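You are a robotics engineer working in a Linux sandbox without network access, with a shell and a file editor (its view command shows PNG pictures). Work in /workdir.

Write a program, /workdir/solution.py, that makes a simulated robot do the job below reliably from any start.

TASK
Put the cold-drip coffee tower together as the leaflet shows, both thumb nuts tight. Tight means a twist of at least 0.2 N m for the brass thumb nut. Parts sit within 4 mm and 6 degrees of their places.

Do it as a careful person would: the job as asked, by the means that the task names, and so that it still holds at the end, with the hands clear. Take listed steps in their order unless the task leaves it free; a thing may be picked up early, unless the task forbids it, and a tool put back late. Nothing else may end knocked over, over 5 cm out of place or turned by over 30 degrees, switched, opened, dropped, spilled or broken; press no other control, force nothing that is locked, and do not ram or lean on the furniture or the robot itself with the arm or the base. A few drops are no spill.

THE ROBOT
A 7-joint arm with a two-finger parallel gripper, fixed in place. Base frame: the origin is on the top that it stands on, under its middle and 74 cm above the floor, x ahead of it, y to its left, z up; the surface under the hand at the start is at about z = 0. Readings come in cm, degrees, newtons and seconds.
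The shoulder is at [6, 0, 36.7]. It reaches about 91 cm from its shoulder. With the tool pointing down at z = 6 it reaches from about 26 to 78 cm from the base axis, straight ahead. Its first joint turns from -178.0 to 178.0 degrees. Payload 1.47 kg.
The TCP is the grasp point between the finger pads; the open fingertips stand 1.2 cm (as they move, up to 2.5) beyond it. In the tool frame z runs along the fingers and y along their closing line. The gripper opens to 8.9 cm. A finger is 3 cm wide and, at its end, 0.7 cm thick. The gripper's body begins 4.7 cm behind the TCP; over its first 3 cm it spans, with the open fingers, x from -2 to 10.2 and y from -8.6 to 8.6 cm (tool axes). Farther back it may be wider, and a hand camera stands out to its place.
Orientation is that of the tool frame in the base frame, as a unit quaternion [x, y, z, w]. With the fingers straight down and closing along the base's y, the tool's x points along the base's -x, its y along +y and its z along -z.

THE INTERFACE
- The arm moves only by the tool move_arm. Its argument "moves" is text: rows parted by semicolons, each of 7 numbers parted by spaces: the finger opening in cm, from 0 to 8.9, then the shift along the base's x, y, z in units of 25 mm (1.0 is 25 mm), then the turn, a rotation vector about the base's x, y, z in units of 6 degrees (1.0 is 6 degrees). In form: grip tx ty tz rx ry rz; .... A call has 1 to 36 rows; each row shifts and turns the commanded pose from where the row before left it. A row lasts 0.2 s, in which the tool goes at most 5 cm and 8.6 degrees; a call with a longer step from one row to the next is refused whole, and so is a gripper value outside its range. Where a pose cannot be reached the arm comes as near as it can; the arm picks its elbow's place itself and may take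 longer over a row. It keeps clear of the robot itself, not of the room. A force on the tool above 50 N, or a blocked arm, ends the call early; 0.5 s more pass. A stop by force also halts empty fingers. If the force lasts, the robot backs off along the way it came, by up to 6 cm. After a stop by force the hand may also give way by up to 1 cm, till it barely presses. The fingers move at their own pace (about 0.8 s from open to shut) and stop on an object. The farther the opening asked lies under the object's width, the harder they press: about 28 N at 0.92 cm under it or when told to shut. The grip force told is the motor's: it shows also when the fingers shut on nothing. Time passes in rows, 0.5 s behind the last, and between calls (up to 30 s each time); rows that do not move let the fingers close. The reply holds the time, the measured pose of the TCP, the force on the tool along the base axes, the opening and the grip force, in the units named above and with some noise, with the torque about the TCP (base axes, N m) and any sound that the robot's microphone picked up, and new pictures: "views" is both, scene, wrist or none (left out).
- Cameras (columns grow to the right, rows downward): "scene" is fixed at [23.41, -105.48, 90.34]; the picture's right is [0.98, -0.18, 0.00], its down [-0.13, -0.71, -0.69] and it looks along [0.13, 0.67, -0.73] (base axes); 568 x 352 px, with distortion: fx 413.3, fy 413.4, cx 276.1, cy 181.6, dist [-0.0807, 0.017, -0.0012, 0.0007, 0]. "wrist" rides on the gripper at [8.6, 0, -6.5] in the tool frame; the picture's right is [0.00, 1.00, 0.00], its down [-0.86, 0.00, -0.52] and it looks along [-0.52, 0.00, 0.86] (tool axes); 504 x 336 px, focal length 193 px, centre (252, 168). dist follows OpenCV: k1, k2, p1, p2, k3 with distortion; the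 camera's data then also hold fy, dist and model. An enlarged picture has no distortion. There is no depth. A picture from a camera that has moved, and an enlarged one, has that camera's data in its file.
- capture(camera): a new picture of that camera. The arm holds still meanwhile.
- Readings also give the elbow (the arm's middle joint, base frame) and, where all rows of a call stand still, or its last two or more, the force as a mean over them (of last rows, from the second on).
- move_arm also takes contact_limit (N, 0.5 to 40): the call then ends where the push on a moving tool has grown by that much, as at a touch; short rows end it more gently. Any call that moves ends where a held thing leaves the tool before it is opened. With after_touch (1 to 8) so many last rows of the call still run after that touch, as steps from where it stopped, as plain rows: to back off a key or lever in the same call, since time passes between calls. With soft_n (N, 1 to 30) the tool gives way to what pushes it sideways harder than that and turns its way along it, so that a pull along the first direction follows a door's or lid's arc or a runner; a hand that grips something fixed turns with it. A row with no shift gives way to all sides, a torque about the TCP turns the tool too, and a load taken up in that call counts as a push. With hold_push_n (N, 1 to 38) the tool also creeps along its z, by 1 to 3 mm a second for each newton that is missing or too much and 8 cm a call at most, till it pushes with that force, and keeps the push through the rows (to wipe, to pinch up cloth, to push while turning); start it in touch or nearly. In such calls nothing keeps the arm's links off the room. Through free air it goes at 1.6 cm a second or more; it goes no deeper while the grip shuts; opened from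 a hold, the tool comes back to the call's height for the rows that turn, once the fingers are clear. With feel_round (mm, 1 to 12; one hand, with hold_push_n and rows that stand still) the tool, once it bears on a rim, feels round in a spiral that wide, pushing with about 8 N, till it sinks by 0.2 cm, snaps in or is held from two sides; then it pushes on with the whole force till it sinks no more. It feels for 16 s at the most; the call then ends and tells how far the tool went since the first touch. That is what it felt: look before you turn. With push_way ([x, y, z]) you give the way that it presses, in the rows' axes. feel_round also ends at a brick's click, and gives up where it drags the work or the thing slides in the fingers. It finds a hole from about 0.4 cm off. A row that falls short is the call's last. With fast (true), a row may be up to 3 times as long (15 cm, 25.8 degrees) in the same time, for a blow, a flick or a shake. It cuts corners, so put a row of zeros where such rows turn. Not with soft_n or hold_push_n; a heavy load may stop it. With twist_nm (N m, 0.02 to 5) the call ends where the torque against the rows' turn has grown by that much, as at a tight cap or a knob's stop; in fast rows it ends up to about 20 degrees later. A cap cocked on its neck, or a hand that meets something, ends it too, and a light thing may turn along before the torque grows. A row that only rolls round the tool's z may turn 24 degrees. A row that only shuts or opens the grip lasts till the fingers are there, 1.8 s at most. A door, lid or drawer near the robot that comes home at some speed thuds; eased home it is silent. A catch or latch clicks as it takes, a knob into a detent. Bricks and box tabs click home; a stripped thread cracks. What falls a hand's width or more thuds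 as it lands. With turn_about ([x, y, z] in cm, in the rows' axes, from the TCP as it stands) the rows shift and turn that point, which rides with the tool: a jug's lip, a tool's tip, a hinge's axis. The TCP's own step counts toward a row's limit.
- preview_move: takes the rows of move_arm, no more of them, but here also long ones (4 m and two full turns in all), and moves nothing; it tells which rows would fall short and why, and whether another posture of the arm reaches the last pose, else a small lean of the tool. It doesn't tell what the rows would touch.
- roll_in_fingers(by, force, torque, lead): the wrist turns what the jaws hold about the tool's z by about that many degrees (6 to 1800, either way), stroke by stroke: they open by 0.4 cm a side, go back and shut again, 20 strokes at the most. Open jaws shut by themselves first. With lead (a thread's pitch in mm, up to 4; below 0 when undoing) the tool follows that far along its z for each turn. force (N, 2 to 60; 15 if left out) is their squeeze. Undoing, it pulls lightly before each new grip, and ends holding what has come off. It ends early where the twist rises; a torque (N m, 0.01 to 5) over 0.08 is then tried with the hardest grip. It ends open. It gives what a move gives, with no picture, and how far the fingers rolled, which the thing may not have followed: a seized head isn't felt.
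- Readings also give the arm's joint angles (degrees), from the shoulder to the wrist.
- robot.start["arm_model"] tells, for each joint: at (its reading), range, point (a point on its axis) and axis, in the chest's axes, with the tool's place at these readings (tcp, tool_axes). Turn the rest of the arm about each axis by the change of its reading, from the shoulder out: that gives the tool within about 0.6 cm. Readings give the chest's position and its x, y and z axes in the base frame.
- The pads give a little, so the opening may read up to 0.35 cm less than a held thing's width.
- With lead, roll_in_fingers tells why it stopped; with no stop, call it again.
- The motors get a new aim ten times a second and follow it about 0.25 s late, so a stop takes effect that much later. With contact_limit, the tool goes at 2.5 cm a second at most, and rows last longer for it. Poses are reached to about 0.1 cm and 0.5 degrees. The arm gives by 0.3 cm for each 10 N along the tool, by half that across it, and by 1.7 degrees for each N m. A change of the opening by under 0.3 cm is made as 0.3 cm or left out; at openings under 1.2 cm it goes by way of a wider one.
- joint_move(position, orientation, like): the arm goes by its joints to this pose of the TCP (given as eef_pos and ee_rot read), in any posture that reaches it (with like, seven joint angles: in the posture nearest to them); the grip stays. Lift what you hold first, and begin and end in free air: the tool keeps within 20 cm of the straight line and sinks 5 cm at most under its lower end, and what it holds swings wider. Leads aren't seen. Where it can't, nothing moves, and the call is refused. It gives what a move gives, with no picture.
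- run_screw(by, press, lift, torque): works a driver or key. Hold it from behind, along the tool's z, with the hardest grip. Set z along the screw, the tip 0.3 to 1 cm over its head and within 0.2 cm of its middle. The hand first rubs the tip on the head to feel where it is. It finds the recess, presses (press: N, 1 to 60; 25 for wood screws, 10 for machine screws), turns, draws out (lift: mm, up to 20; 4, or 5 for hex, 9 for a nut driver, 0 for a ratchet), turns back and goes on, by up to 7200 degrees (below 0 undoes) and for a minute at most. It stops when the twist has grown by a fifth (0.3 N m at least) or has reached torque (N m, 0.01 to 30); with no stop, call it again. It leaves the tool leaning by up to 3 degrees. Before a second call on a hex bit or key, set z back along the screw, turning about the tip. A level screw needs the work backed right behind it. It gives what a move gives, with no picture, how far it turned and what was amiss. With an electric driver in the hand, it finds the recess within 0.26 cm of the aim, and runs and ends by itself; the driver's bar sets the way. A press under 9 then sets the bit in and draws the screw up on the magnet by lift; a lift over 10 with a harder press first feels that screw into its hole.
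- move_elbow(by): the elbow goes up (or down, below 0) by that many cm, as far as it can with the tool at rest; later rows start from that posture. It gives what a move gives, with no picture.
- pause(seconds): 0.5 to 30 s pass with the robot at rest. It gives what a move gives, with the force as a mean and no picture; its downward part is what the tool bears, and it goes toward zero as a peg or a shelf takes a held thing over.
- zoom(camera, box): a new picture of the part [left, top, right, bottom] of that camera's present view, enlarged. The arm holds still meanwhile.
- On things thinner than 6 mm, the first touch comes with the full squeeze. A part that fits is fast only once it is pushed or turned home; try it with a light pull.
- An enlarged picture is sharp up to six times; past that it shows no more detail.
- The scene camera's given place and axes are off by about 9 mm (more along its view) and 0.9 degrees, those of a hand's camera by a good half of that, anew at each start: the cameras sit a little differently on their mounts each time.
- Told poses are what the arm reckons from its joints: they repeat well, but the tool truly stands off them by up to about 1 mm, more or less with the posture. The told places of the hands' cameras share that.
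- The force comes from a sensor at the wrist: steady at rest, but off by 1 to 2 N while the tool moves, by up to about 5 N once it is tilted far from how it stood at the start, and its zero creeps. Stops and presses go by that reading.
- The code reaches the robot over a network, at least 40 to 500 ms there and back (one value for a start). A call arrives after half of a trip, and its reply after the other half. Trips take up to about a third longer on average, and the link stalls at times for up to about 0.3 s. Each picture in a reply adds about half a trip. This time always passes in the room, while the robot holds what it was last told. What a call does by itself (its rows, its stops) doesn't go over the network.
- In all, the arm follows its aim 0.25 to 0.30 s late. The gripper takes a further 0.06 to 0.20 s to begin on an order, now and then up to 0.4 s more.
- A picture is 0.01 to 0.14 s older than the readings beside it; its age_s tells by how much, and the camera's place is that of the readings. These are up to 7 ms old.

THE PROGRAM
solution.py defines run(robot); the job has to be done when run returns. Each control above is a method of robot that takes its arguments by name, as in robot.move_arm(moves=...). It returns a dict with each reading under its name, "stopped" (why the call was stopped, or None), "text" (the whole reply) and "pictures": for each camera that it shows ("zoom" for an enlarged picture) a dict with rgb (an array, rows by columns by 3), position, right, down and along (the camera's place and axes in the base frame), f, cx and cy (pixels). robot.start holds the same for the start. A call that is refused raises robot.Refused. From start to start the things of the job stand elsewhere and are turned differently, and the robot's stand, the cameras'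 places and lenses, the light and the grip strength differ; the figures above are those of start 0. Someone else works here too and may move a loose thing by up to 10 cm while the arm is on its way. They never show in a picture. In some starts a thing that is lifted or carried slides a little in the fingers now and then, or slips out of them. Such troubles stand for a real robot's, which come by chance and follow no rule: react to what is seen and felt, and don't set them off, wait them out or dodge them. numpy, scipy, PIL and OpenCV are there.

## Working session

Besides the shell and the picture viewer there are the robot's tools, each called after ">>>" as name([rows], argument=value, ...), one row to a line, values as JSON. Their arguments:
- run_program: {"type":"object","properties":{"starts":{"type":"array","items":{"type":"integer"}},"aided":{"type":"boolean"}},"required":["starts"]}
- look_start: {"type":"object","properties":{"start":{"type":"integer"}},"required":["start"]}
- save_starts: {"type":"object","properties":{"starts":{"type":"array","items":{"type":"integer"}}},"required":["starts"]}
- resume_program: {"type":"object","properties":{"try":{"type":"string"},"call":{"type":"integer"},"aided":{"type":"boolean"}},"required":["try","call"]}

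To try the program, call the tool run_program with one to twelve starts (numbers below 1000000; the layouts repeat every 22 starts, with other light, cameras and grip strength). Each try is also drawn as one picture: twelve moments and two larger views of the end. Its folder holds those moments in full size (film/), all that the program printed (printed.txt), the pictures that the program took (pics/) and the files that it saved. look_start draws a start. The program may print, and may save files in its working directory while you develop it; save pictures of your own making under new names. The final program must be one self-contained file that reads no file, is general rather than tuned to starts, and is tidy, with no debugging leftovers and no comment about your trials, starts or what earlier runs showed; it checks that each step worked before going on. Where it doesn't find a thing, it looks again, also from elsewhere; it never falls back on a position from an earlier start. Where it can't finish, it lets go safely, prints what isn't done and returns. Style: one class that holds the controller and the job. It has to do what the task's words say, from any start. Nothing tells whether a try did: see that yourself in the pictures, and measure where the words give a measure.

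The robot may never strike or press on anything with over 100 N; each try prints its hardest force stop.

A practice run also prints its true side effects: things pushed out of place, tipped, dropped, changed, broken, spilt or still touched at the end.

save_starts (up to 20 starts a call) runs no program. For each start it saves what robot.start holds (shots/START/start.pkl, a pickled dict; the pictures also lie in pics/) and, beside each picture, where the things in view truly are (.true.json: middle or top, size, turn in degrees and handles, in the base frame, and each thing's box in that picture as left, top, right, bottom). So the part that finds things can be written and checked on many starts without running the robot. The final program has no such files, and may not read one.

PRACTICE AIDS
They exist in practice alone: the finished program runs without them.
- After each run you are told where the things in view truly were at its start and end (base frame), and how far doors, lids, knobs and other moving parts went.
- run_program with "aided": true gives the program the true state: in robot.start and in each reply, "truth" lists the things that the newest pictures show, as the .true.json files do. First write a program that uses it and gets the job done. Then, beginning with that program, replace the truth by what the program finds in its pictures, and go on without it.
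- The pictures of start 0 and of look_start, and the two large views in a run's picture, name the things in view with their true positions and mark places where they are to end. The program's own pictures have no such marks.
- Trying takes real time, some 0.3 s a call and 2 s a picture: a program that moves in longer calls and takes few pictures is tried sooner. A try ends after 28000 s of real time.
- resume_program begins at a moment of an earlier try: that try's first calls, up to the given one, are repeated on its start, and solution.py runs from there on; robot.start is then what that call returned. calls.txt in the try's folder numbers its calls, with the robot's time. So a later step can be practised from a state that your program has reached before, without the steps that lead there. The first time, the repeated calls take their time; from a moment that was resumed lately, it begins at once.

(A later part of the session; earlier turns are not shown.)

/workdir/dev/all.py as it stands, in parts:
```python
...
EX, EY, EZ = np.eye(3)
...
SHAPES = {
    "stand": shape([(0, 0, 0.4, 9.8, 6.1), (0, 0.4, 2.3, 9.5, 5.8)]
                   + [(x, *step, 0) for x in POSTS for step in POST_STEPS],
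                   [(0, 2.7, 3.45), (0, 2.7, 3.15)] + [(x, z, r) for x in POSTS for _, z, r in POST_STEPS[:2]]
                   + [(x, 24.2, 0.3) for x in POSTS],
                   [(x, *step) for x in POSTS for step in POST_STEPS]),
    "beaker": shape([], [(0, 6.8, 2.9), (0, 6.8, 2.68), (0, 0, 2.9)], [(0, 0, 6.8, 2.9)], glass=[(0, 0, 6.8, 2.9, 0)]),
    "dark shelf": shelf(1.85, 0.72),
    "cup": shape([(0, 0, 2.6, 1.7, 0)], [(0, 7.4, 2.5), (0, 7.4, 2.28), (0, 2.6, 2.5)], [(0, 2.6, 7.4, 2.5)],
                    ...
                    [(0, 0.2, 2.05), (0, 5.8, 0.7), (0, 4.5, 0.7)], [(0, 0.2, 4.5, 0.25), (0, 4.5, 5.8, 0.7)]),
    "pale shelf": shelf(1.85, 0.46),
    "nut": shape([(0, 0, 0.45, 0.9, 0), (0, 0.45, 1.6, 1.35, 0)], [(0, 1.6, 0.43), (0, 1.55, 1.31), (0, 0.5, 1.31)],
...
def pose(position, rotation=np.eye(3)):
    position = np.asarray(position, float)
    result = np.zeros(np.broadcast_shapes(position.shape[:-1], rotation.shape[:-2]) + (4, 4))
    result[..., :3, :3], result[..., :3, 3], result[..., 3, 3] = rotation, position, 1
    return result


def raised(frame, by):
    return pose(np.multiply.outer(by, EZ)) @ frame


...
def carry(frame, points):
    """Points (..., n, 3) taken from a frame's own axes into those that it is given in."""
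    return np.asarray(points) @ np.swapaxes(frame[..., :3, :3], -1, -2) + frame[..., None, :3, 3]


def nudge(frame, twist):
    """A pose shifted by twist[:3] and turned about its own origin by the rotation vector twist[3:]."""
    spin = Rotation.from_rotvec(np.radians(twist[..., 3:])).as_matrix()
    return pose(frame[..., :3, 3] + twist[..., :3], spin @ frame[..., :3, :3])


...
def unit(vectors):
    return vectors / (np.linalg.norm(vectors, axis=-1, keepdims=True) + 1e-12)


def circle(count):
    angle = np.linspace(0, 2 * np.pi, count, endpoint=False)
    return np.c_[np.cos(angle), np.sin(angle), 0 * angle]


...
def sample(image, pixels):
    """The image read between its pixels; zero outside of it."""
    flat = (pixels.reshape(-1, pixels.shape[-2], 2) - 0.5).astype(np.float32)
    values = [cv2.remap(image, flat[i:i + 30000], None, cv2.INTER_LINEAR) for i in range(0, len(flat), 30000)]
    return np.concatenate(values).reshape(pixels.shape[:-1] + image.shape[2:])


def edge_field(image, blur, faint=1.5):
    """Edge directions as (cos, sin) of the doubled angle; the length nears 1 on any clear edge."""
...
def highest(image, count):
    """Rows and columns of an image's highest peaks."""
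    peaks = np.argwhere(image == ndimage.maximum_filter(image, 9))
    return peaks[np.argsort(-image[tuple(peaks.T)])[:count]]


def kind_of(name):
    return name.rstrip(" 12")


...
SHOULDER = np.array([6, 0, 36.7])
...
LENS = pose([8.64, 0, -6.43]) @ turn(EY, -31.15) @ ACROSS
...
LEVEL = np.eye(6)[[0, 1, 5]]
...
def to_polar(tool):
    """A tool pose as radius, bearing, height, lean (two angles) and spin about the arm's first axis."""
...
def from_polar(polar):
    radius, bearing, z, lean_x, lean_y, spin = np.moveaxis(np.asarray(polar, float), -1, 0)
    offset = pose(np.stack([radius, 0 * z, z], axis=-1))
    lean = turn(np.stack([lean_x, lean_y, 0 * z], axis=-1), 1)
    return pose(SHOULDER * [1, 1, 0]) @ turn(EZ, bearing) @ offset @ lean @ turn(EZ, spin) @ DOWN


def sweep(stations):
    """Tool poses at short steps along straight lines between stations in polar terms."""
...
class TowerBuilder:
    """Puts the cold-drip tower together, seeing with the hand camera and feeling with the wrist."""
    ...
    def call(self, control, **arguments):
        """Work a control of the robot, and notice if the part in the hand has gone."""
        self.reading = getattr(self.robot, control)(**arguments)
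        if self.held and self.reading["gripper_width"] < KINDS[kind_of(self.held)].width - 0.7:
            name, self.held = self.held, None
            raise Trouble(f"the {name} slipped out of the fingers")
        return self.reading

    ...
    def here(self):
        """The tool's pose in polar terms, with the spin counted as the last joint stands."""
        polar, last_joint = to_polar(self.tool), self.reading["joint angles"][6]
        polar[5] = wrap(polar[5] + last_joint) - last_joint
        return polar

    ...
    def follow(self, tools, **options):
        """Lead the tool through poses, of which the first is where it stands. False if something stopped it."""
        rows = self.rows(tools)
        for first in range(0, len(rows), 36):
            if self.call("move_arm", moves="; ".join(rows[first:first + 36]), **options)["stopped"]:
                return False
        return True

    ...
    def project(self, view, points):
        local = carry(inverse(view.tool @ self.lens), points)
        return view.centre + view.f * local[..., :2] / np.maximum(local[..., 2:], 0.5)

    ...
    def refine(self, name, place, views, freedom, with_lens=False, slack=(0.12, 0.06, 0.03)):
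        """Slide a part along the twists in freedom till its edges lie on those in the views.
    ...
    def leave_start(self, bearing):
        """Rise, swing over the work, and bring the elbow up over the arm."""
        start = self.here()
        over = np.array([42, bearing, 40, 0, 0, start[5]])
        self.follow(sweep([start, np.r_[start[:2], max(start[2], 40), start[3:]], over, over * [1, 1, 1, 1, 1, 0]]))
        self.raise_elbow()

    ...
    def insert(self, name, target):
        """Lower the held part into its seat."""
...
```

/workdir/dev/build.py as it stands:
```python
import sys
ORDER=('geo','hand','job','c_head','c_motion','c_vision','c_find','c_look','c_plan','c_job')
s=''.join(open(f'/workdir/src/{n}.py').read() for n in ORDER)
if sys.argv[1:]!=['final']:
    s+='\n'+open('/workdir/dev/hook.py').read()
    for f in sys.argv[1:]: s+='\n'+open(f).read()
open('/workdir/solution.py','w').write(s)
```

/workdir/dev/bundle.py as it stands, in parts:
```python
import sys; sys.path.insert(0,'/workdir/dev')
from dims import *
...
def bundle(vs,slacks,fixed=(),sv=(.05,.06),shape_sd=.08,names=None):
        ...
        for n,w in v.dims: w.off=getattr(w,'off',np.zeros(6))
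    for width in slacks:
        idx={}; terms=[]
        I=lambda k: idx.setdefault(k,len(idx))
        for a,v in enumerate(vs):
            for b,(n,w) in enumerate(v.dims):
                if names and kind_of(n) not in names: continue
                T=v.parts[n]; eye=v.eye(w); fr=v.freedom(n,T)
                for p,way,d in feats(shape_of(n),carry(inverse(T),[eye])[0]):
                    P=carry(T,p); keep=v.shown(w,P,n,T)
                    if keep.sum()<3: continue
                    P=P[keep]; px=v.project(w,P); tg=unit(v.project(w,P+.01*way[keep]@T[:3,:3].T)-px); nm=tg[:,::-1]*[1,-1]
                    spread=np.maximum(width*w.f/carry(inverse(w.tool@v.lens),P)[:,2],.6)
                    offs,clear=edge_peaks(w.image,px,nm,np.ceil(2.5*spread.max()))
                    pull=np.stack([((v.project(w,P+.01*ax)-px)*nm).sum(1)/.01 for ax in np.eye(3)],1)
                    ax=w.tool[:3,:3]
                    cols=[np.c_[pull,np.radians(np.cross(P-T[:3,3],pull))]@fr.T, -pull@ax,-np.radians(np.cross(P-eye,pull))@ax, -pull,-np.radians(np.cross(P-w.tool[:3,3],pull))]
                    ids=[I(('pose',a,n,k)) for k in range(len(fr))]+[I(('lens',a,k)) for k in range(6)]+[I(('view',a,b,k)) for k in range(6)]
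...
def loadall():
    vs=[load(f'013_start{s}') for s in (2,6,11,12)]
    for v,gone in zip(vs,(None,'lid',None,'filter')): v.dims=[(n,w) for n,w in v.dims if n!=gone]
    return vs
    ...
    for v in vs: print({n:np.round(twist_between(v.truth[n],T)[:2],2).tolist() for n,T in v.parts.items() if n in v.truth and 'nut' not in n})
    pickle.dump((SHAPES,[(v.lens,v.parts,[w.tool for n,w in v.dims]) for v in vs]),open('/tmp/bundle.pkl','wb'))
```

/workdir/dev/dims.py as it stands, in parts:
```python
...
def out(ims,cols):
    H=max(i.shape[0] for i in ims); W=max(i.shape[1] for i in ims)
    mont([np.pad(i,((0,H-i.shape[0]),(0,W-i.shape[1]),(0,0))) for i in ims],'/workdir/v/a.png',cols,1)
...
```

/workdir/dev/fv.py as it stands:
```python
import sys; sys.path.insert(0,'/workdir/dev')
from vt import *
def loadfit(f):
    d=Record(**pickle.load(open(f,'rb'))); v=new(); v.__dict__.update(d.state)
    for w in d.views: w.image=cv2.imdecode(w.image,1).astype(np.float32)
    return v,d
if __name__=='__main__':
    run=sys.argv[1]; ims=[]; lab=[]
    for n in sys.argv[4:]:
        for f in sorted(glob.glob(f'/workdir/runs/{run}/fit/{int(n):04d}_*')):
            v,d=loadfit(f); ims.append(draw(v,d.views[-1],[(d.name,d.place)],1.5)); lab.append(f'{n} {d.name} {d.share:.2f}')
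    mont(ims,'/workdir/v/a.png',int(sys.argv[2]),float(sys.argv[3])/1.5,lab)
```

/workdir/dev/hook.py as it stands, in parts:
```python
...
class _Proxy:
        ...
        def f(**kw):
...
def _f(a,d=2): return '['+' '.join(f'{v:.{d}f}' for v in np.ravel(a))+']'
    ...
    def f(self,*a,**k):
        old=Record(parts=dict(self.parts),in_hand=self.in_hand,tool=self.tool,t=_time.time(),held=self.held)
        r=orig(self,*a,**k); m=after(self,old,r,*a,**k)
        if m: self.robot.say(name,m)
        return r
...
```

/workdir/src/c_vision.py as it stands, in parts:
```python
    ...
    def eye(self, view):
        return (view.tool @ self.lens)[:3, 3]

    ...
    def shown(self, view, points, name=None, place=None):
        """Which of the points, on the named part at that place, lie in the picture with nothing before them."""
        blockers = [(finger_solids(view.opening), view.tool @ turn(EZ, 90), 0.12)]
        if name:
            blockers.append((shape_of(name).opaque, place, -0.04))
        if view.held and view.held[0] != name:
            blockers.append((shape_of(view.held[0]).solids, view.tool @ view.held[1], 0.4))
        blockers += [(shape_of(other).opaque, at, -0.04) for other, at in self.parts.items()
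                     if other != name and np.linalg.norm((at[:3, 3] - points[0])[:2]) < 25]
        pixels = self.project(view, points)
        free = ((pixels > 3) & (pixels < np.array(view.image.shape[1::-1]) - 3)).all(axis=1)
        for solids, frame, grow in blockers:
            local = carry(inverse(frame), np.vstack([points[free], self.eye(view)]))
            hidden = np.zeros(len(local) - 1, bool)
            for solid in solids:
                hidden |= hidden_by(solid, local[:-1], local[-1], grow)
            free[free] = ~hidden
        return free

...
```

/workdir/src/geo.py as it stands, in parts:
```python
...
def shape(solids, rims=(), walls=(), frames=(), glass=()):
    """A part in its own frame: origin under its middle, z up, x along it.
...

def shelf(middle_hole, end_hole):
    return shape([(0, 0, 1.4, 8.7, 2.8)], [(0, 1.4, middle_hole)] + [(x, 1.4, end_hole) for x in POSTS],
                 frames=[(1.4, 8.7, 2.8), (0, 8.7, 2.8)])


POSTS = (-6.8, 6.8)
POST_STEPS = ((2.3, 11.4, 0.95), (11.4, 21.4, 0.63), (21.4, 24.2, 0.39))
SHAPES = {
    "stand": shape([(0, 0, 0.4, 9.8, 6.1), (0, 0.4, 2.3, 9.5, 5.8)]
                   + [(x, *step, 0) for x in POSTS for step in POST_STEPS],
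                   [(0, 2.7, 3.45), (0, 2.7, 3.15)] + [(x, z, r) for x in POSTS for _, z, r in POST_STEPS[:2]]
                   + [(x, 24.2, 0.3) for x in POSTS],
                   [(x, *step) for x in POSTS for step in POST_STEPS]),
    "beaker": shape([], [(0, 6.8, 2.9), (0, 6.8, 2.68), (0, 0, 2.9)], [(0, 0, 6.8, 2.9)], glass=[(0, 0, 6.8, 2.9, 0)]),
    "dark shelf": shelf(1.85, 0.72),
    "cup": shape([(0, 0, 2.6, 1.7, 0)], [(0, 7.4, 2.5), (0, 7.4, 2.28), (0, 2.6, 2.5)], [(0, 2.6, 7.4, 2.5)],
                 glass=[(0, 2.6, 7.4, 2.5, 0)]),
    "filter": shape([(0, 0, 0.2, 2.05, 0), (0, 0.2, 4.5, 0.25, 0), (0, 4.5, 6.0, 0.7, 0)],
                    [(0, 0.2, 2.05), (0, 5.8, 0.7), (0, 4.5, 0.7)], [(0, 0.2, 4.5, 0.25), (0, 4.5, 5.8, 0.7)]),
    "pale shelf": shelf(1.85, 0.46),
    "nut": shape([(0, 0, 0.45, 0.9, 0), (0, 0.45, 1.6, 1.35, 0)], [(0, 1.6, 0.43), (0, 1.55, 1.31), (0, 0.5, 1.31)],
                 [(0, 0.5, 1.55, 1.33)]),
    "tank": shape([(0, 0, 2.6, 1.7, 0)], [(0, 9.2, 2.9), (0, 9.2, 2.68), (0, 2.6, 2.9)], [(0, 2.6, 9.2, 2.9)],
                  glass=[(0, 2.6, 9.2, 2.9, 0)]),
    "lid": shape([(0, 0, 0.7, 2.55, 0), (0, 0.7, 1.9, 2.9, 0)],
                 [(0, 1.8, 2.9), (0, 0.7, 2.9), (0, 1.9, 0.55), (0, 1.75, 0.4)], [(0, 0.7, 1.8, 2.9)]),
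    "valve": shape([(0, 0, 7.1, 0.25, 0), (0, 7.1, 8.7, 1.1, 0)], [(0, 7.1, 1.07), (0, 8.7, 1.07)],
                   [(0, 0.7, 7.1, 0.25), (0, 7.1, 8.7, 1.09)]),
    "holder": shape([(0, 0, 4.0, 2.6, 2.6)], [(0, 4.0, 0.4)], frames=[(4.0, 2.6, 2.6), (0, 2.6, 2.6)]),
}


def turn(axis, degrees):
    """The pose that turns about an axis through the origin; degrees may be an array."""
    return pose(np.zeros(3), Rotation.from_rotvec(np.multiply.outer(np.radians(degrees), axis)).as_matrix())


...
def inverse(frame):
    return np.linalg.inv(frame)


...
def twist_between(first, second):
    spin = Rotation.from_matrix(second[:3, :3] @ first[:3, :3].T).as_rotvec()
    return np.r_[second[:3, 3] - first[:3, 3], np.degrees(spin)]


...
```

```bash
cd /workdir && sed -i 's/keep=v.shown(w,P,n,T)/keep=v.shown(w,carry(T,p0),n,T)/; s/for p,way,d in feats(shape_of(n),carry(inverse(T),\[eye\])\[0\]):/for p,way,d in feats(shape_of(n),e0:=carry(inverse(T),[eye])[0]):\n                    p0=p+.12*unit(e0-p)/' dev/bundle.py && cat > /tmp/a.py <<'E'
import sys; sys.path.insert(0,'/workdir/dev')
from bundle import *
vs=loadall()
bundle(vs,(.12,.07,.05,.03,.02,.02),names=('stand','filter','holder','nut','pale shelf','dark shelf','lid','valve'),fixed={('nut','rims',0,1)},sv=(.03,.04))
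pickle.dump((SHAPES,[(v.lens,v.parts,[w.tool for n,w in v.dims]) for v in vs]),open('/tmp/bundle.pkl','wb'))
# hough maps
ims=[]
for name,R,H in (('beaker',3.3,7.3),('cup',3,7.8),('tank',3.3,9.6),('filter',2.4,6.4),('lid',3.3,2.4),('nut',1.7,2)):
    rs=np.arange(0.1,R,.02); zs=np.arange(-.3,H,.02); acc=np.zeros((len(zs),len(rs))); 
    for v in vs:
        ws=[w for n,w in v.dims if kind_of(n)==name]
        if not ws: continue
        n=name if name!='nut' else 'nut 1'
        T=v.parts[n]
        if name in('beaker','cup','tank'): T,q=v.refine(n,T,ws,LEVEL[:2],slack=(.12,.08))
        for w in ws:
            F=edge_field(w.image,1.0,1.5); c=circle(48)
            P=carry(T,(rs[None,:,None,None]*c+zs[:,None,None,None]*EZ).reshape(-1,48,3)); px=v.project(w,P)
            tg=unit(np.roll(px,-1,1)-np.roll(px,1,1)); f=sample(F,px)
            acc+=(f[...,0]*(tg[...,1]**2-tg[...,0]**2)-2*f[...,1]*tg[...,0]*tg[...,1]).mean(1).reshape(acc.shape)
    pk=highest(acc,9); print(name,' '.join(f'(z{zs[a]:.2f} r{rs[b]:.2f} {acc[a,b]/acc.max():.2f})' for a,b in pk))
    ims.append(np.repeat((np.clip(acc[::-1]/acc.max(),0,1)*255).astype(np.uint8)[...,None],3,2))
ims=[cv2.resize(i,None,fx=1.5,fy=1.5) for i in ims]
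out(ims,6)
E
rm -f v/a.png; time python3 /tmp/a.py
```

```text
lens [-0.37 -0.07 -0.16 -0.06 -0.46  0.34] view rms [0.01  0.012 0.015 0.01  0.007 0.01 ]
lens [-0.29 -0.47  0.89 -0.16 -0.32  0.31] view rms [0.011 0.009 0.012 0.016 0.016 0.003]
lens [-0.74 -0.03 -0.06  0.23  0.13 -0.04] view rms [0.02  0.018 0.018 0.011 0.014 0.007]
lens [-0.22 -0.13 -0.92 -0.09  0.21 -0.19] view rms [0.012 0.011 0.012 0.009 0.007 0.007]
stand r0(0.00 2.77 3.47)q1.0 r1(0.00 2.71 3.19)q0.9 r2(-6.81 11.38 0.96)q1.0 r3(-6.80 21.38 0.61)q0.8 r4(6.81 11.34 0.95)q0.9 r5(6.81 21.36 0.61)q0.8 r6(-6.80 24.17 0.30)q0.9 r7(6.82 24.16 0.30)q0.9 w0(-6.81 2.30 11.40 0.93)q1.0 w1(-6.80 11.40 21.40 0.63)q1.0 w2(-6.80 21.40 24.20 0.40)q0.9 w3(6.75 2.30 11.40 0.88)q1.0 w4(6.81 11.40 21.40 0.63)q1.0 w5(6.81 21.40 24.20 0.40)q0.9
dark shelf r0(0.00 1.38 1.86)q1.0 r1(-6.80 1.38 0.72)q1.0 r2(6.81 1.38 0.71)q1.0 f0(1.36 8.69 2.78)q0.9 f1(0.07 8.71 2.80)q0.9
filter r0(0.00 0.25 2.04)q1.0 r1(0.00 5.82 0.70)q0.8 r2(0.00 4.64 0.71)q0.9 w0(0.00 0.20 4.50 0.25)q0.9 w1(0.00 4.50 5.80 0.71)q1.0
pale shelf r0(0.00 1.39 1.85)q1.0 r1(-6.80 1.40 0.46)q1.0 r2(6.80 1.39 0.45)q1.0 f0(1.39 8.70 2.80)q1.0 f1(-0.07 8.66 2.76)q1.0
nut r0(0.00 1.60 0.43)q1.0 r1(0.00 1.48 1.31)q0.8 r2(0.00 0.52 1.33)q0.8 w0(0.00 0.50 1.55 1.25)q0.0
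lid r0(0.00 1.76 2.90)q0.9 r1(0.00 0.65 2.89)q0.9 r2(0.00 1.74 0.41)q0.0 r3(0.00 1.72 0.46)q0.0 w0(0.00 0.70 1.80 2.83)q0.0
valve r0(0.00 7.14 1.08)q0.9 r1(0.00 8.64 1.08)q0.8 w0(0.00 0.70 7.10 0.22)q0.8 w1(0.00 7.10 8.70 1.02)q0.0
holder r0(0.00 3.97 0.38)q1.0 f0(3.96 2.60 2.60)q1.0 f1(-0.00 2.61 2.60)q1.0
beaker (z6.66 r2.90 1.00) (z6.64 r2.68 0.90) (z0.24 r2.90 0.83) (z0.60 r2.66 0.77) (z4.72 r2.92 0.68) (z-0.06 r2.60 0.68) (z4.86 r2.96 0.67) (z0.32 r2.50 0.63) (z-0.30 r2.76 0.53)
cup (z7.28 r2.50 1.00) (z7.28 r2.28 0.91) (z2.98 r1.20 0.86) (z2.60 r1.20 0.72) (z2.60 r1.76 0.68) (z3.10 r2.28 0.68) (z2.78 r2.50 0.67) (z2.22 r2.32 0.56) (z2.48 r2.38 0.56)
tank (z2.94 r1.18 1.00) (z9.06 r2.90 0.98) (z9.06 r2.68 0.92) (z3.06 r2.68 0.79) (z2.72 r2.90 0.75) (z2.54 r1.76 0.72) (z2.44 r2.76 0.65) (z1.92 r1.78 0.39) (z1.18 r2.44 0.38)
filter (z0.26 r2.04 1.00) (z5.86 r0.68 0.83) (z4.64 r0.70 0.51) (z-0.12 r2.24 0.43) (z0.28 r2.26 0.38) (z0.26 r0.24 0.33) (z0.64 r2.16 0.32) (z0.28 r1.64 0.30) (z0.26 r1.02 0.28)
lid (z1.88 r0.54 1.00) (z1.72 r0.40 0.91) (z1.86 r2.80 0.91) (z1.78 r2.90 0.90) (z0.68 r2.90 0.42) (z0.46 r3.04 0.31) (z-0.16 r3.06 0.24) (z-0.20 r2.94 0.23) (z0.02 r0.40 0.23)
nut (z1.60 r0.42 1.00) (z1.60 r1.20 0.54) (z1.48 r1.32 0.46) (z0.54 r1.36 0.29) (z0.12 r1.36 0.24) (z-0.20 r1.12 0.19) (z1.08 r1.62 0.16) (z-0.18 r0.44 0.13) (z-0.04 r0.44 0.12)
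real	0m52.423s
user	0m46.373s
sys	0m7.142s
```

View /workdir/v/a.png

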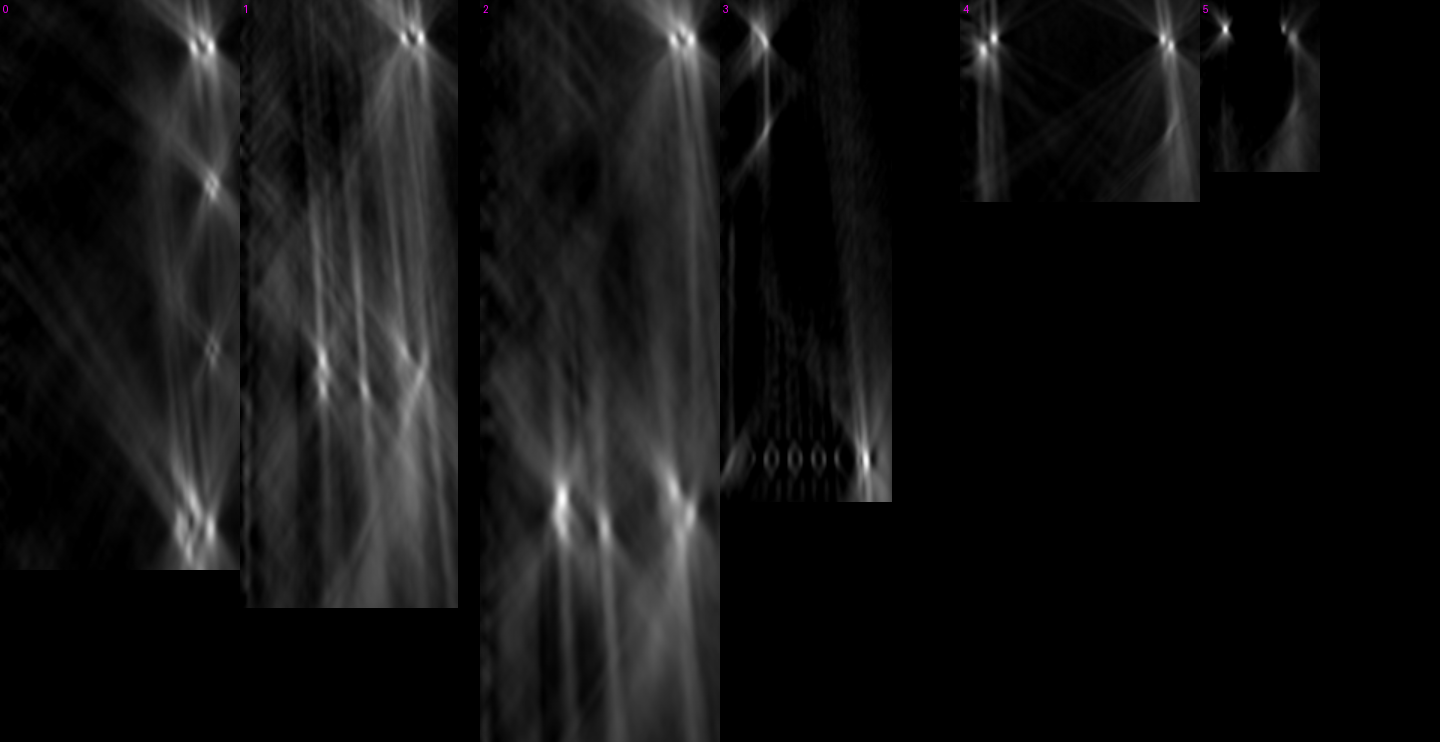

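```bash
cd /workdir && python3 - <<'E'
import re
s=open('src/geo.py').read()
a=s.index('SHAPES = {'); b=s.index('def turn(')
s=s[:a]+'''SHAPES = {
    "stand": shape([(0, 0, 0.4, 9.8, 6.1), (0, 0.4, 2.3, 9.5, 5.8)]
                   + [(x, *step, 0) for x in POSTS for step in POST_STEPS],
                   [(0, 2.77, 3.47), (0, 2.71, 3.19)]
                   + [(x, z, r) for x in POSTS for z, r in ((11.38, 0.95), (21.38, 0.61), (24.17, 0.3))],
                   [(x, *step) for x in POSTS for step in POST_STEPS]),
    "beaker": shape([], [(0, 6.66, 2.9), (0, 6.66, 2.68), (0, 0.24, 2.9), (0, 0.6, 2.66)], [(0, 0.3, 6.6, 2.9)],
                    glass=[(0, 0, 6.8, 2.9, 0)]),
    "dark shelf": shelf(0.72),
    "cup": vessel(2.5, 7.28),
    "filter": shape([(0, 0, 0.26, 2.05, 0), (0, 0.26, 4.6, 0.25, 0), (0, 4.6, 6.0, 0.7, 0)],
                    [(0, 0.26, 2.04), (0, 5.85, 0.69), (0, 4.64, 0.7)], [(0, 0.3, 4.6, 0.25), (0, 4.7, 5.8, 0.7)]),
    "pale shelf": shelf(0.46),
    "nut": shape([(0, 0, 0.45, 0.9, 0), (0, 0.45, 1.6, 1.35, 0)], [(0, 1.6, 0.43), (0, 1.48, 1.32), (0, 0.53, 1.34)]),
    "tank": vessel(2.9, 9.06),
    "lid": shape([(0, 0, 0.7, 2.55, 0), (0, 0.7, 1.9, 2.9, 0)],
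                 [(0, 1.78, 2.9), (0, 0.68, 2.9), (0, 1.88, 0.54), (0, 1.72, 0.4)], [(0, 0.7, 1.8, 2.9)]),
    "valve": shape([(0, 0, 7.1, 0.23, 0), (0, 7.1, 8.7, 1.1, 0)], [(0, 7.14, 1.08), (0, 8.64, 1.08)],
                   [(0, 0.7, 7.1, 0.22), (0, 7.1, 8.7, 1.09)]),
    "holder": shape([(0, 0, 4.0, 2.6, 2.6)], [(0, 3.97, 0.38)], frames=[(3.96, 2.6, 2.6), (0, 2.6, 2.6)]),
}


'''+s[b:]
a=s.index('def shelf('); b=s.index('POSTS = ')
s=s[:a]+'''def shelf(end_hole):
    return shape([(0, 0, 1.4, 8.7, 2.8)], [(0, 1.39, 1.85)] + [(x, 1.39, end_hole) for x in POSTS],
                 frames=[(1.38, 8.7, 2.79), (0, 8.7, 2.79)])


def vessel(radius, top):
    return shape([(0, 0, 2.6, 1.7, 0)], [(0, top, radius), (0, top, radius - 0.22), (0, 2.75, radius), (0, 2.96, 1.19)],
                 [(0, 2.8, top, radius)], glass=[(0, 2.6, top + 0.13, radius, 0)])


'''+s[b:]
open('src/geo.py','w').write(s)
s=open('src/c_vision.py').read()
s=s.replace("local = carry(inverse(frame), np.vstack([points[free], self.eye(view)]))","local = carry(inverse(frame), np.vstack([lifted[free], self.eye(view)]))")
s=s.replace("        pixels = self.project(view, points)\n        free = (","        pixels, lifted = self.project(view, points), points + 0.2 * unit(self.eye(view) - points)\n        free = (")
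open('src/c_vision.py','w').write(s)
E
cat > /tmp/a.py <<'E'
import sys; sys.path.insert(0,'/workdir/dev')
from fv import *
for f in sorted(glob.glob('runs/012_start12/fit/*')):
    v,d=loadfit(f); n=int(f.split('/')[-1][:4])
    if n>285: break
    T,q=v.refine(d.name,d.start,d.views,d.freedom,slack=(.12,.06,.03)); w=d.views[0]
    tw=twist_between(inverse(w.tool)@d.start,inverse(w.tool)@T)
    print(n,d.name,'held' if v.held==d.name else '',f'{q:.2f}',np.round(tw,2), np.round((inverse(w.tool)@T)[:3,3],2) if v.held==d.name else np.round(T[:3,3],2))
E
python3 /tmp/a.py; sed -n '86,123p' runs/012_start12/raw.txt | sed -e "s/'contact_force.*'joint/'joint/; s/'//g" | cut -c1-230
```

```text
70 beaker  0.80 [-0.02 -0.04  0.    0.    0.    0.  ] [ 37.   -28.52   0.  ]
85 beaker held 0.87 [-0.08 -0.07 -0.06  0.   -0.05 -0.  ] [-0.13 -0.03  5.86]
99 beaker held 0.82 [ 0.48 -0.01 -0.33 -0.    2.1   0.  ] [-0.13 -0.03  5.86]
100 stand  0.92 [-0.01 -0.06 -0.    0.    0.   -0.04] [ 10.45 -27.98   0.  ]
111 beaker held 0.78 [ 0.13  0.01 -0.18 -0.    0.64  0.  ] [-0.14 -0.03  5.86]
112 stand  0.91 [ 0.05  0.04  0.    0.    0.   -0.19] [ 10.47 -28.02   0.  ]
127 beaker  0.85 [ 0.18  0.05 -0.14  0.    0.    0.  ] [ 10.61 -28.16   2.45]
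132 dark shelf  0.88 [ 0.02 -0.02  0.01 -0.03  0.    0.07] [ 14.58 -58.35   0.  ]
139 dark shelf held 0.76 [-0.1  -0.02 -0.02 -0.   -0.06  0.  ] [-5.12  0.02  1.12]
145 dark shelf held 0.74 [-0.   -0.02 -0.01  0.    0.32  0.  ] [-5.13 -0.    1.13]
146 stand  0.00 [0. 0. 0. 0. 0. 0.] [ 10.48 -28.03   0.  ]
149 dark shelf held 0.74 [ 0.02 -0.   -0.02  0.    0.15 -0.  ] [-5.13 -0.    1.12]
150 stand  0.00 [0. 0. 0. 0. 0. 0.] [ 10.48 -28.03   0.  ]
165 dark shelf held 0.74 [ 0.02  0.   -0.02 -0.    0.19  0.  ] [-5.13 -0.    1.12]
166 stand  0.00 [0. 0. 0. 0. 0. 0.] [ 10.48 -28.03   0.  ]
169 dark shelf held 0.73 [ 0.02 -0.   -0.02  0.    0.15 -0.  ] [-5.13 -0.    1.13]
170 stand  0.00 [0. 0. 0. 0. 0. 0.] [ 10.48 -28.03   0.  ]
186 dark shelf  0.84 [ 0.02 -0.03  0.05  0.03  0.   -0.08] [ 10.51 -28.    11.36]
191 cup  0.84 [ 0.02 -0.02  0.    0.    0.    0.  ] [ 18.36 -42.58   0.  ]
206 cup held 0.87 [-0.19 -0.01 -0.03 -0.   -0.41  0.  ] [-0.17 -0.01  6.68]
218 cup held 0.89 [ 0.2  -0.   -0.18 -0.    0.98  0.  ] [-0.15 -0.    6.68]
219 dark shelf  0.86 [ 0.04 -0.02  0.   -0.   -0.    0.15] [ 10.52 -28.03  11.4 ]
230 cup held 0.89 [ 0.21 -0.   -0.19 -0.    0.99  0.  ] [-0.15 -0.    6.68]
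231 dark shelf  0.88 [ 0.01 -0.02  0.    0.    0.   -0.04] [ 10.53 -28.01  11.4 ]
246 cup  0.89 [0.1  0.05 0.06 0.   0.   0.  ] [ 10.59 -28.1   10.14]
251 filter  0.89 [-0.01 -0.02 -0.    0.    0.    0.  ] [ 27.83 -52.27   0.  ]
266 filter held 0.85 [-0.06  0.03  0.01 -0.    0.02  0.  ] [-0.07 -0.02  7.22]
280 filter held 0.65 [ 0.23 -0.01 -0.35 -0.    1.18 -0.  ] [-0.27 -0.01  8.22]
281 cup  0.84 [ 0.15 -0.06 -0.02  0.    0.    0.  ] [ 10.65 -28.12  10.2 ]
284 filter held 0.63 [ 0.06 -0.   -0.03 -0.    0.15 -0.  ] [-0.5  -0.02  9.02]
285 cup  0.84 [ 0.08  0.02 -0.02  0.    0.    0.  ] [ 10.62 -28.12  10.2 ]
86 move_arm {moves: 7 rows  4.6000 0.0000 0.0000 0.4000 0.0000 0.0000 0.0000} {time: 118.8, eef_pos: [37.03, -28.51, 12.92], joint angles: [-86.5, 17.6, 42.1, 138.2, -24.1, 30.8, 47.3]} 
87 preview_move {moves: 24 rows  4.6000 0.0000 0.0000 -1.2508 0.0000 0.0000 0.0000} {} 
88 move_arm {moves: 24 rows  4.6000 0.0000 0.0000 -1.2508 0.0000 0.0000 0.0000} {time: 125.3, eef_pos: [10.82, -28.11, 11.92], joint angles: [-89.8, -6.4, 10.7, 167.7, 9.9, 17.0, -59.3]} 
89 move_arm {moves: 3 rows  4.6000 -0.0097 -0.0113 -0.2954 -0.0092 0.0037 -0.0034} {time: 126.6, eef_pos: [10.73, -28.28, 9.64], joint angles: [-89.9, 0.7, 10.2, 167.1, 8.8, 10.7, -59.0]} 
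90 pause {seconds: 0.5} {time: 127.7, eef_pos: [10.71, -28.31, 9.65], joint angles: [-90.0, 0.6, 10.2, 167.1, 8.9, 10.6, -59.0]} 
91 move_arm {moves: 1 rows 4.6000 0.0150 0.0462 0.0218 -0.0277 0.0110 -0.0103} {time: 128.6, eef_pos: [10.79, -28.19, 9.72], joint angles: [-89.8, 0.2, 10.2, 167.6, 7.5, 10.2, -57.6]} 
92 pause {seconds: 0.5} {time: 129.8, eef_pos: [10.79, -28.2, 9.72], joint angles: [-89.8, 0.3, 10.2, 167.6, 7.4, 10.2, -57.5]} 
93 move_arm {moves: 1 rows 4.6000 -0.0170 0.0022 -0.0062 0.0413 -0.0269 -0.0086} {time: 130.7, eef_pos: [10.79, -28.21, 9.69], joint angles: [-89.8, 0.4, 10.3, 167.2, 9.0, 10.7, -58.9]} 
94 pause {seconds: 0.5} {time: 131.8, eef_pos: [10.79, -28.21, 9.7], joint angles: [-89.8, 0.4, 10.3, 167.2, 9.0, 10.7, -58.9]} 
95 move_arm {moves: 1 rows 4.6000 -0.0170 0.0062 0.0018 -0.0229 0.0294 -0.0104} {time: 132.7, eef_pos: [10.69, -28.16, 9.68], joint angles: [-89.9, 0.4, 10.2, 167.4, 9.1, 10.6, -59.1]} 
96 pause {seconds: 0.5} {time: 133.8, eef_pos: [10.7, -28.16, 9.68], joint angles: [-89.9, 0.4, 10.2, 167.4, 9.1, 10.6, -59.2]} 
97 move_arm {moves: 1 rows 4.6000 0.0190 -0.0138 0.0098 -0.0229 0.0294 -0.0104} {time: 134.7, eef_pos: [10.72, -28.14, 9.77], joint angles: [-89.8, 0.1, 10.1, 167.7, 7.6, 10.3, -57.7]} 
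98 pause {seconds: 0.5} {time: 135.9, eef_pos: [10.72, -28.15, 9.77], joint angles: [-89.8, 0.1, 10.1, 167.7, 7.6, 10.3, -57.7]} 
99 zoom {camera: wrist, box: [137, 132, 371, 288]} {} 
100 zoom {camera: wrist, box: [141, 85, 369, 237]} {} 
101 move_arm {moves: 1 rows 4.6000 -0.0504 0.0405 -0.0883 0.1555 0.1747 -0.0272} {time: 137.3, eef_pos: [10.63, -28.06, 9.52], joint angles: [-90.1, 0.8, 9.5, 167.0, 1.4, 11.3, -52.0]} 
102 pause {seconds: 0.5} {time: 138.4, eef_pos: [10.63, -28.05, 9.49], joint angles: [-90.1, 0.9, 9.5, 167.0, 1.3, 11.2, -52.0]} 
103 move_arm {moves: 1 rows 4.6000 -0.0144 0.0005 0.0237 -0.0144 -0.0170 0.0519} {time: 139.3, eef_pos: [10.64, -28.05, 9.57], joint angles: [-90.1, 0.6, 9.5, 167.0, 1.5, 11.4, -52.7]} 
104 pause {seconds: 0.5} {time: 140.5, eef_pos: [10.63, -28.06, 9.57], joint angles: [-90.1, 0.7, 9.5, 167.0, 1.5, 11.4, -52.7]} 
105 move_arm {moves: 1 rows 4.6000 -0.0144 0.0045 -0.0083 -0.0138 -0.0176 -0.0269} {time: 141.4, eef_pos: [10.49, -28.08, 9.56], joint angles: [-90.3, 0.7, 9.4, 167.0, 1.5, 11.4, -53.0]} 
106 pause {seconds: 0.5} {time: 142.5, eef_pos: [10.49, -28.08, 9.56], joint angles: [-90.2, 0.7, 9.4, 167.0, 1.5, 11.4, -52.9]} 
107 move_arm {moves: 1 rows 4.6000 0.0416 0.0125 -0.0043 -0.0138 -0.0176 -0.0269} {time: 143.4, eef_pos: [10.62, -28.08, 9.52], joint angles: [-90.0, 0.7, 9.6, 167.3, 3.3, 10.7, -53.7]} 
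108 pause {seconds: 0.5} {time: 144.6, eef_pos: [10.61, -28.07, 9.52], joint angles: [-90.1, 0.7, 9.6, 167.3, 3.2, 10.7, -53.7]} 
109 move_arm {moves: 1 rows 4.6000 -0.0064 0.0085 0.0117 0.0421 0.0471 0.0518} {time: 145.4, eef_pos: [10.62, -28.07, 9.58], joint angles: [-90.0, 0.6, 9.5, 167.0, 1.6, 11.5, -52.7]} 
110 pause {seconds: 0.5} {time: 146.6, eef_pos: [10.62, -28.05, 9.56], joint angles: [-90.0, 0.6, 9.5, 167.1, 1.5, 11.4, -52.7]} 
111 zoom {camera: wrist, box: [135, 130, 372, 288]} {} 
112 zoom {camera: wrist, box: [140, 81, 371, 235]} {} 
113 move_arm {moves: 1 rows 4.6000 0.0021 -0.0248 -0.0003 -0.0240 -0.0357 -0.0036} {time: 148.1, eef_pos: [10.62, -28.05, 9.56], joint angles: [-90.0, 0.6, 9.5, 167.1, 1.5, 11.4, -52.7]} 
114 pause {seconds: 0.5} {time: 149.2, eef_pos: [10.62, -28.05, 9.56], joint angles: [-90.0, 0.6, 9.5, 167.1, 1.5, 11.4, -52.7]} 
115 move_arm {moves: 1 rows 4.6000 0.0021 -0.0248 -0.0003 -0.0240 -0.0357 -0.0036} {time: 150.1, eef_pos: [10.65, -28.17, 9.55], joint angles: [-90.0, 0.8, 9.5, 167.1, 3.2, 10.8, -54.2]} 
116 pause {seconds: 0.5} {time: 151.2, eef_pos: [10.65, -28.16, 9.55], joint angles: [-90.0, 0.8, 9.5, 167.1, 3.2, 10.8, -54.2]} 
117 move_arm {moves: 1 rows 4.6000 -0.0099 0.0192 0.0037 0.0324 0.0285 -0.0037} {time: 152.2, eef_pos: [10.57, -28.1, 9.62], joint angles: [-90.0, 0.5, 9.5, 167.3, 3.5, 11.0, -54.5]} 
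118 pause {seconds: 0.5} {time: 153.4, eef_pos: [10.57, -28.1, 9.63], joint angles: [-90.0, 0.5, 9.5, 167.3, 3.4, 11.0, -54.5]} 
119 move_arm {moves: 1 rows 4.6000 0.0221 -0.0048 -0.0283 0.0324 0.0285 -0.0037} {time: 154.3, eef_pos: [10.7, -28.09, 9.5], joint angles: [-89.9, 0.9, 9.4, 166.9, 1.3, 11.3, -52.4]} 
120 pause {seconds: 0.5} {time: 155.4, eef_pos: [10.7, -28.1, 9.5], joint angles: [-89.9, 0.9, 9.4, 166.9, 1.3, 11.3, -52.4]} 
121 move_arm {moves: 1 rows 4.6000 -0.0299 -0.0048 0.0237 -0.0240 -0.0357 -0.0036} {time: 156.3, eef_pos: [10.57, -28.11, 9.6], joint angles: [-90.1, 0.7, 9.3, 167.0, 1.5, 11.5, -52.8]} 
122 pause {seconds: 0.5} {time: 157.5, eef_pos: [10.58, -28.11, 9.6], joint angles: [-90.1, 0.7, 9.3, 167.0, 1.5, 11.5, -52.8]} 
123 move_arm {moves: 5 rows  4.6000 0.0036 -0.0002 -0.1073 -0.0048 -0.0071 -0.0007, contact_limit: 5} {time: 159.5, eef_pos: [10.68, -28.1, 8.34], joint angles: [-89.7, 4.4, 8.6, 166.9, 0.7, 7.5, -52.5], stopped: "stopped in row 5
```

```bash
cd /workdir && cat > dev/x_arm.py <<'E'
def _build(s):
    say=s.robot.say
    b=s.here()[1]; s.leave_start(b)
    p=s.robot.start['pictures']['wrist']; st=s.robot.start
    t0=pose(st['eef_pos'],Rotation.from_quat(st['ee_rot']).as_matrix()); say('start told',_f(twist_between(LENS,inverse(t0)@pose(p['position'],np.c_[p['right'],p['down'],p['along']]))))
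    for r,lean in ((28,0),(42,0),(54,20)):
        goal=from_polar([r,b,31,lean,0,40]); s.follow(sweep([s.here(),to_polar(goal)]))
        s.call('pause',seconds=.5); p=s.robot.capture(camera='wrist')['pictures']['wrist']
        say('told',_f(twist_between(LENS,inverse(s.tool)@pose(p['position'],np.c_[p['right'],p['down'],p['along']]))))
        tang=unit(np.cross(EZ,goal[:3,3]-SHOULDER))
        for side in (0,.7):
            corr=np.zeros(6)
            for k in range(5):
                g=nudge(goal,corr); away=pose(side*tang+2*EZ)@g
                s.follow([goal,pose(side*tang/2+EZ)@g,away,away,pose(side*tang/2+EZ)@g,raised(g,.4),g,g]); s.call('pause',seconds=.5)
                e=twist_between(goal,s.tool); say(r,side,_f(e),_f(s.reading['joint angles'],1)); corr=-e*(k in(1,3))
            s.follow(list(raised(goal,-np.arange(0,1.3,.3)))); s.call('pause',seconds=.5); say('  down',_f(twist_between(goal,s.tool)))
            s.follow([raised(goal,-1.2),goal])
TowerBuilder.build=_build
E
python3 dev/build.py dev/x_arm.py
```

```text
(no output)
```

>>> run_program(starts=[12], aided=true)

```text
start 12: the program ran to its end; ended at 134 s after 89 calls; force stops 0; side effects: none; picture: runs/014_start12/film.png
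truly, at the start (base frame, cm): coffee tower stand middle [10.4, -28.1, 12.1], turned 6.0 degrees; clear beaker middle [37.0, -28.5, 3.4], turned -97.0 degrees; dark shelf middle [14.5, -58.4, 0.7], turned 71.0 degrees; amber grounds cup middle [18.3, -42.6, 3.7], turned -176.0 degrees; coffee filter middle [27.8, -52.3, 3.0], turned 62.0 degrees; pale shelf middle [26.5, -21.4, 0.7], turned -91.0 degrees; blue water tank middle [31.0, -6.5, 4.6], turned -91.0 degrees; wooden tank lid middle [27.4, 10.2, 1.0], turned -151.0 degrees; brass drip valve middle [35.6, -14.7, 0.7], turned 70.0 degrees; brass thumb nut middle [34.3, -20.9, 0.8], turned -37.0 degrees; brass thumb nut middle [33.8, -40.5, 0.8], turned -78.0 degrees
truly, at the end (base frame, cm): coffee tower stand middle [10.4, -28.1, 12.1], turned 6.0 degrees; clear beaker middle [37.0, -28.5, 3.4], turned -97.0 degrees; dark shelf middle [14.5, -58.4, 0.7], turned 71.0 degrees; amber grounds cup middle [18.3, -42.6, 3.7], turned -176.0 degrees; coffee filter middle [27.8, -52.3, 3.0], turned 62.0 degrees; pale shelf middle [26.5, -21.4, 0.7], turned -91.0 degrees; blue water tank middle [31.0, -6.5, 4.6], turned -91.0 degrees; wooden tank lid middle [27.4, 10.2, 1.0], turned -151.0 degrees; brass drip valve middle [35.6, -14.7, 0.7], turned 70.0 degrees; brass thumb nut middle [34.3, -20.9, 0.8], turned -37.0 degrees; brass thumb nut middle [33.8, -40.5, 0.8], turned -78.0 degrees
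```

```bash
cd /workdir && cut -d' ' -f3- runs/014_start12/log.txt
```

```text
start told [-0.05 -0.03 0.01 0.10 -0.02 -0.01]
told [0.08 0.04 -0.01 -0.02 0.02 -0.05]
28 0 [-0.02 -0.02 0.04 -0.09 0.24 0.21] [-44.7 -38.3 -6.6 152.7 -4.7 65.6 -35.9]
28 0 [-0.01 -0.03 0.04 -0.09 0.24 0.21] [-44.5 -38.2 -6.8 152.7 -4.8 65.6 -35.8]
28 0 [-0.02 0.00 0.01 -0.05 -0.46 0.32] [-44.2 -38.7 -7.4 153.0 -4.7 65.3 -36.0]
28 0 [-0.01 0.02 -0.03 -0.05 -0.46 0.32] [-43.9 -38.7 -7.6 153.1 -4.8 65.2 -35.9]
28 0 [-0.00 0.05 0.01 -0.09 0.24 -0.26] [-44.9 -38.3 -6.4 152.7 -4.5 65.6 -35.5]
  down [0.04 -0.02 -1.19 -0.09 0.24 -0.26]
28 0.7 [-0.00 0.03 0.00 -0.09 0.24 -0.26] [-44.5 -38.2 -6.7 152.7 -4.8 65.5 -35.2]
28 0.7 [0.01 0.01 0.03 -0.09 0.24 -0.26] [-44.2 -38.2 -7.0 152.7 -5.0 65.6 -35.1]
28 0.7 [-0.00 0.03 0.05 0.46 -0.05 0.08] [-43.8 -38.1 -7.7 152.5 -4.9 65.8 -35.8]
28 0.7 [-0.05 0.00 0.03 0.46 -0.05 0.19] [-44.9 -38.0 -6.8 152.5 -4.2 65.7 -36.4]
28 0.7 [0.03 0.02 -0.02 -0.24 -0.09 -0.38] [-44.8 -38.5 -6.5 153.0 -4.6 65.2 -35.4]
  down [0.07 -0.03 -1.24 -0.24 -0.09 -0.26]
told [0.05 0.02 0.02 -0.09 0.03 0.06]
42 0 [-0.01 -0.07 -0.05 0.01 0.11 0.32] [-41.8 -8.3 -10.1 128.8 -1.8 59.4 -38.9]
42 0 [0.01 -0.10 0.01 0.01 0.11 0.32] [-41.6 -8.2 -10.3 128.7 -1.8 59.5 -38.9]
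42 0 [0.04 0.03 -0.01 0.01 0.11 -0.26] [-41.4 -8.4 -10.4 128.9 -1.8 59.5 -38.2]
42 0 [0.03 0.05 -0.03 0.01 0.11 -0.26] [-41.1 -8.4 -10.6 128.9 -1.9 59.4 -38.1]
42 0 [-0.00 -0.01 -0.01 0.01 0.11 -0.26] [-41.0 -8.4 -10.8 128.9 -1.9 59.5 -38.2]
  down [0.02 -0.01 -1.19 0.01 0.11 -0.26]
42 0.7 [-0.00 0.04 -0.02 0.01 0.11 -0.26] [-40.6 -8.4 -11.1 128.9 -2.0 59.5 -38.1]
42 0.7 [-0.01 -0.02 -0.01 0.01 0.11 -0.26] [-40.4 -8.3 -11.4 128.8 -2.0 59.4 -38.1]
42 0.7 [-0.01 -0.03 0.01 0.01 0.11 0.21] [-40.2 -8.4 -11.6 128.8 -2.0 59.5 -38.6]
42 0.7 [-0.04 0.03 -0.02 0.01 0.11 0.21] [-40.0 -8.5 -11.8 128.9 -2.1 59.5 -38.6]
42 0.7 [0.03 0.03 0.01 -0.25 -0.20 0.21] [-39.7 -8.8 -12.0 129.3 -2.1 59.0 -38.5]
  down [0.05 0.00 -1.23 -0.25 -0.20 0.21]
told [0.03 0.03 0.01 -0.10 0.00 -0.11]
54 0 [-0.07 -0.05 -0.02 0.41 -0.13 -0.06] [-49.4 16.6 -12.4 100.3 25.3 69.2 -59.4]
54 0 [-0.05 -0.05 -0.01 0.41 -0.13 -0.06] [-49.3 16.6 -12.4 100.2 25.3 69.2 -59.4]
54 0 [0.03 -0.01 -0.02 0.09 0.12 0.04] [-49.0 16.5 -12.5 100.3 24.9 68.9 -58.9]
54 0 [0.01 -0.02 -0.03 0.09 0.12 0.04] [-48.9 16.5 -12.6 100.4 24.9 68.9 -59.0]
54 0 [-0.03 0.02 0.06 -0.17 -0.19 -0.03] [-48.9 16.1 -12.6 100.9 25.1 68.5 -59.3]
  down [-0.02 0.02 -1.17 -0.17 -0.19 -0.03]
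54 0.7 [0.05 0.04 0.00 -0.17 -0.19 -0.03] [-48.7 16.1 -12.7 100.9 25.1 68.4 -59.3]
54 0.7 [-0.02 0.04 0.01 -0.17 -0.19 -0.03] [-48.7 16.1 -12.8 100.9 25.1 68.4 -59.3]
54 0.7 [-0.01 -0.03 0.03 0.09 0.12 0.04] [-48.7 16.4 -12.9 100.4 25.0 69.0 -59.1]
54 0.7 [-0.03 0.03 -0.01 0.09 0.12 0.04] [-48.6 16.4 -13.0 100.5 25.0 68.9 -59.1]
54 0.7 [0.05 -0.00 0.05 0.09 0.12 0.04] [-48.5 16.4 -13.0 100.3 25.0 69.0 -59.0]
  down [0.04 -0.00 -1.18 0.09 0.12 0.04]
END [] t 133.9
```

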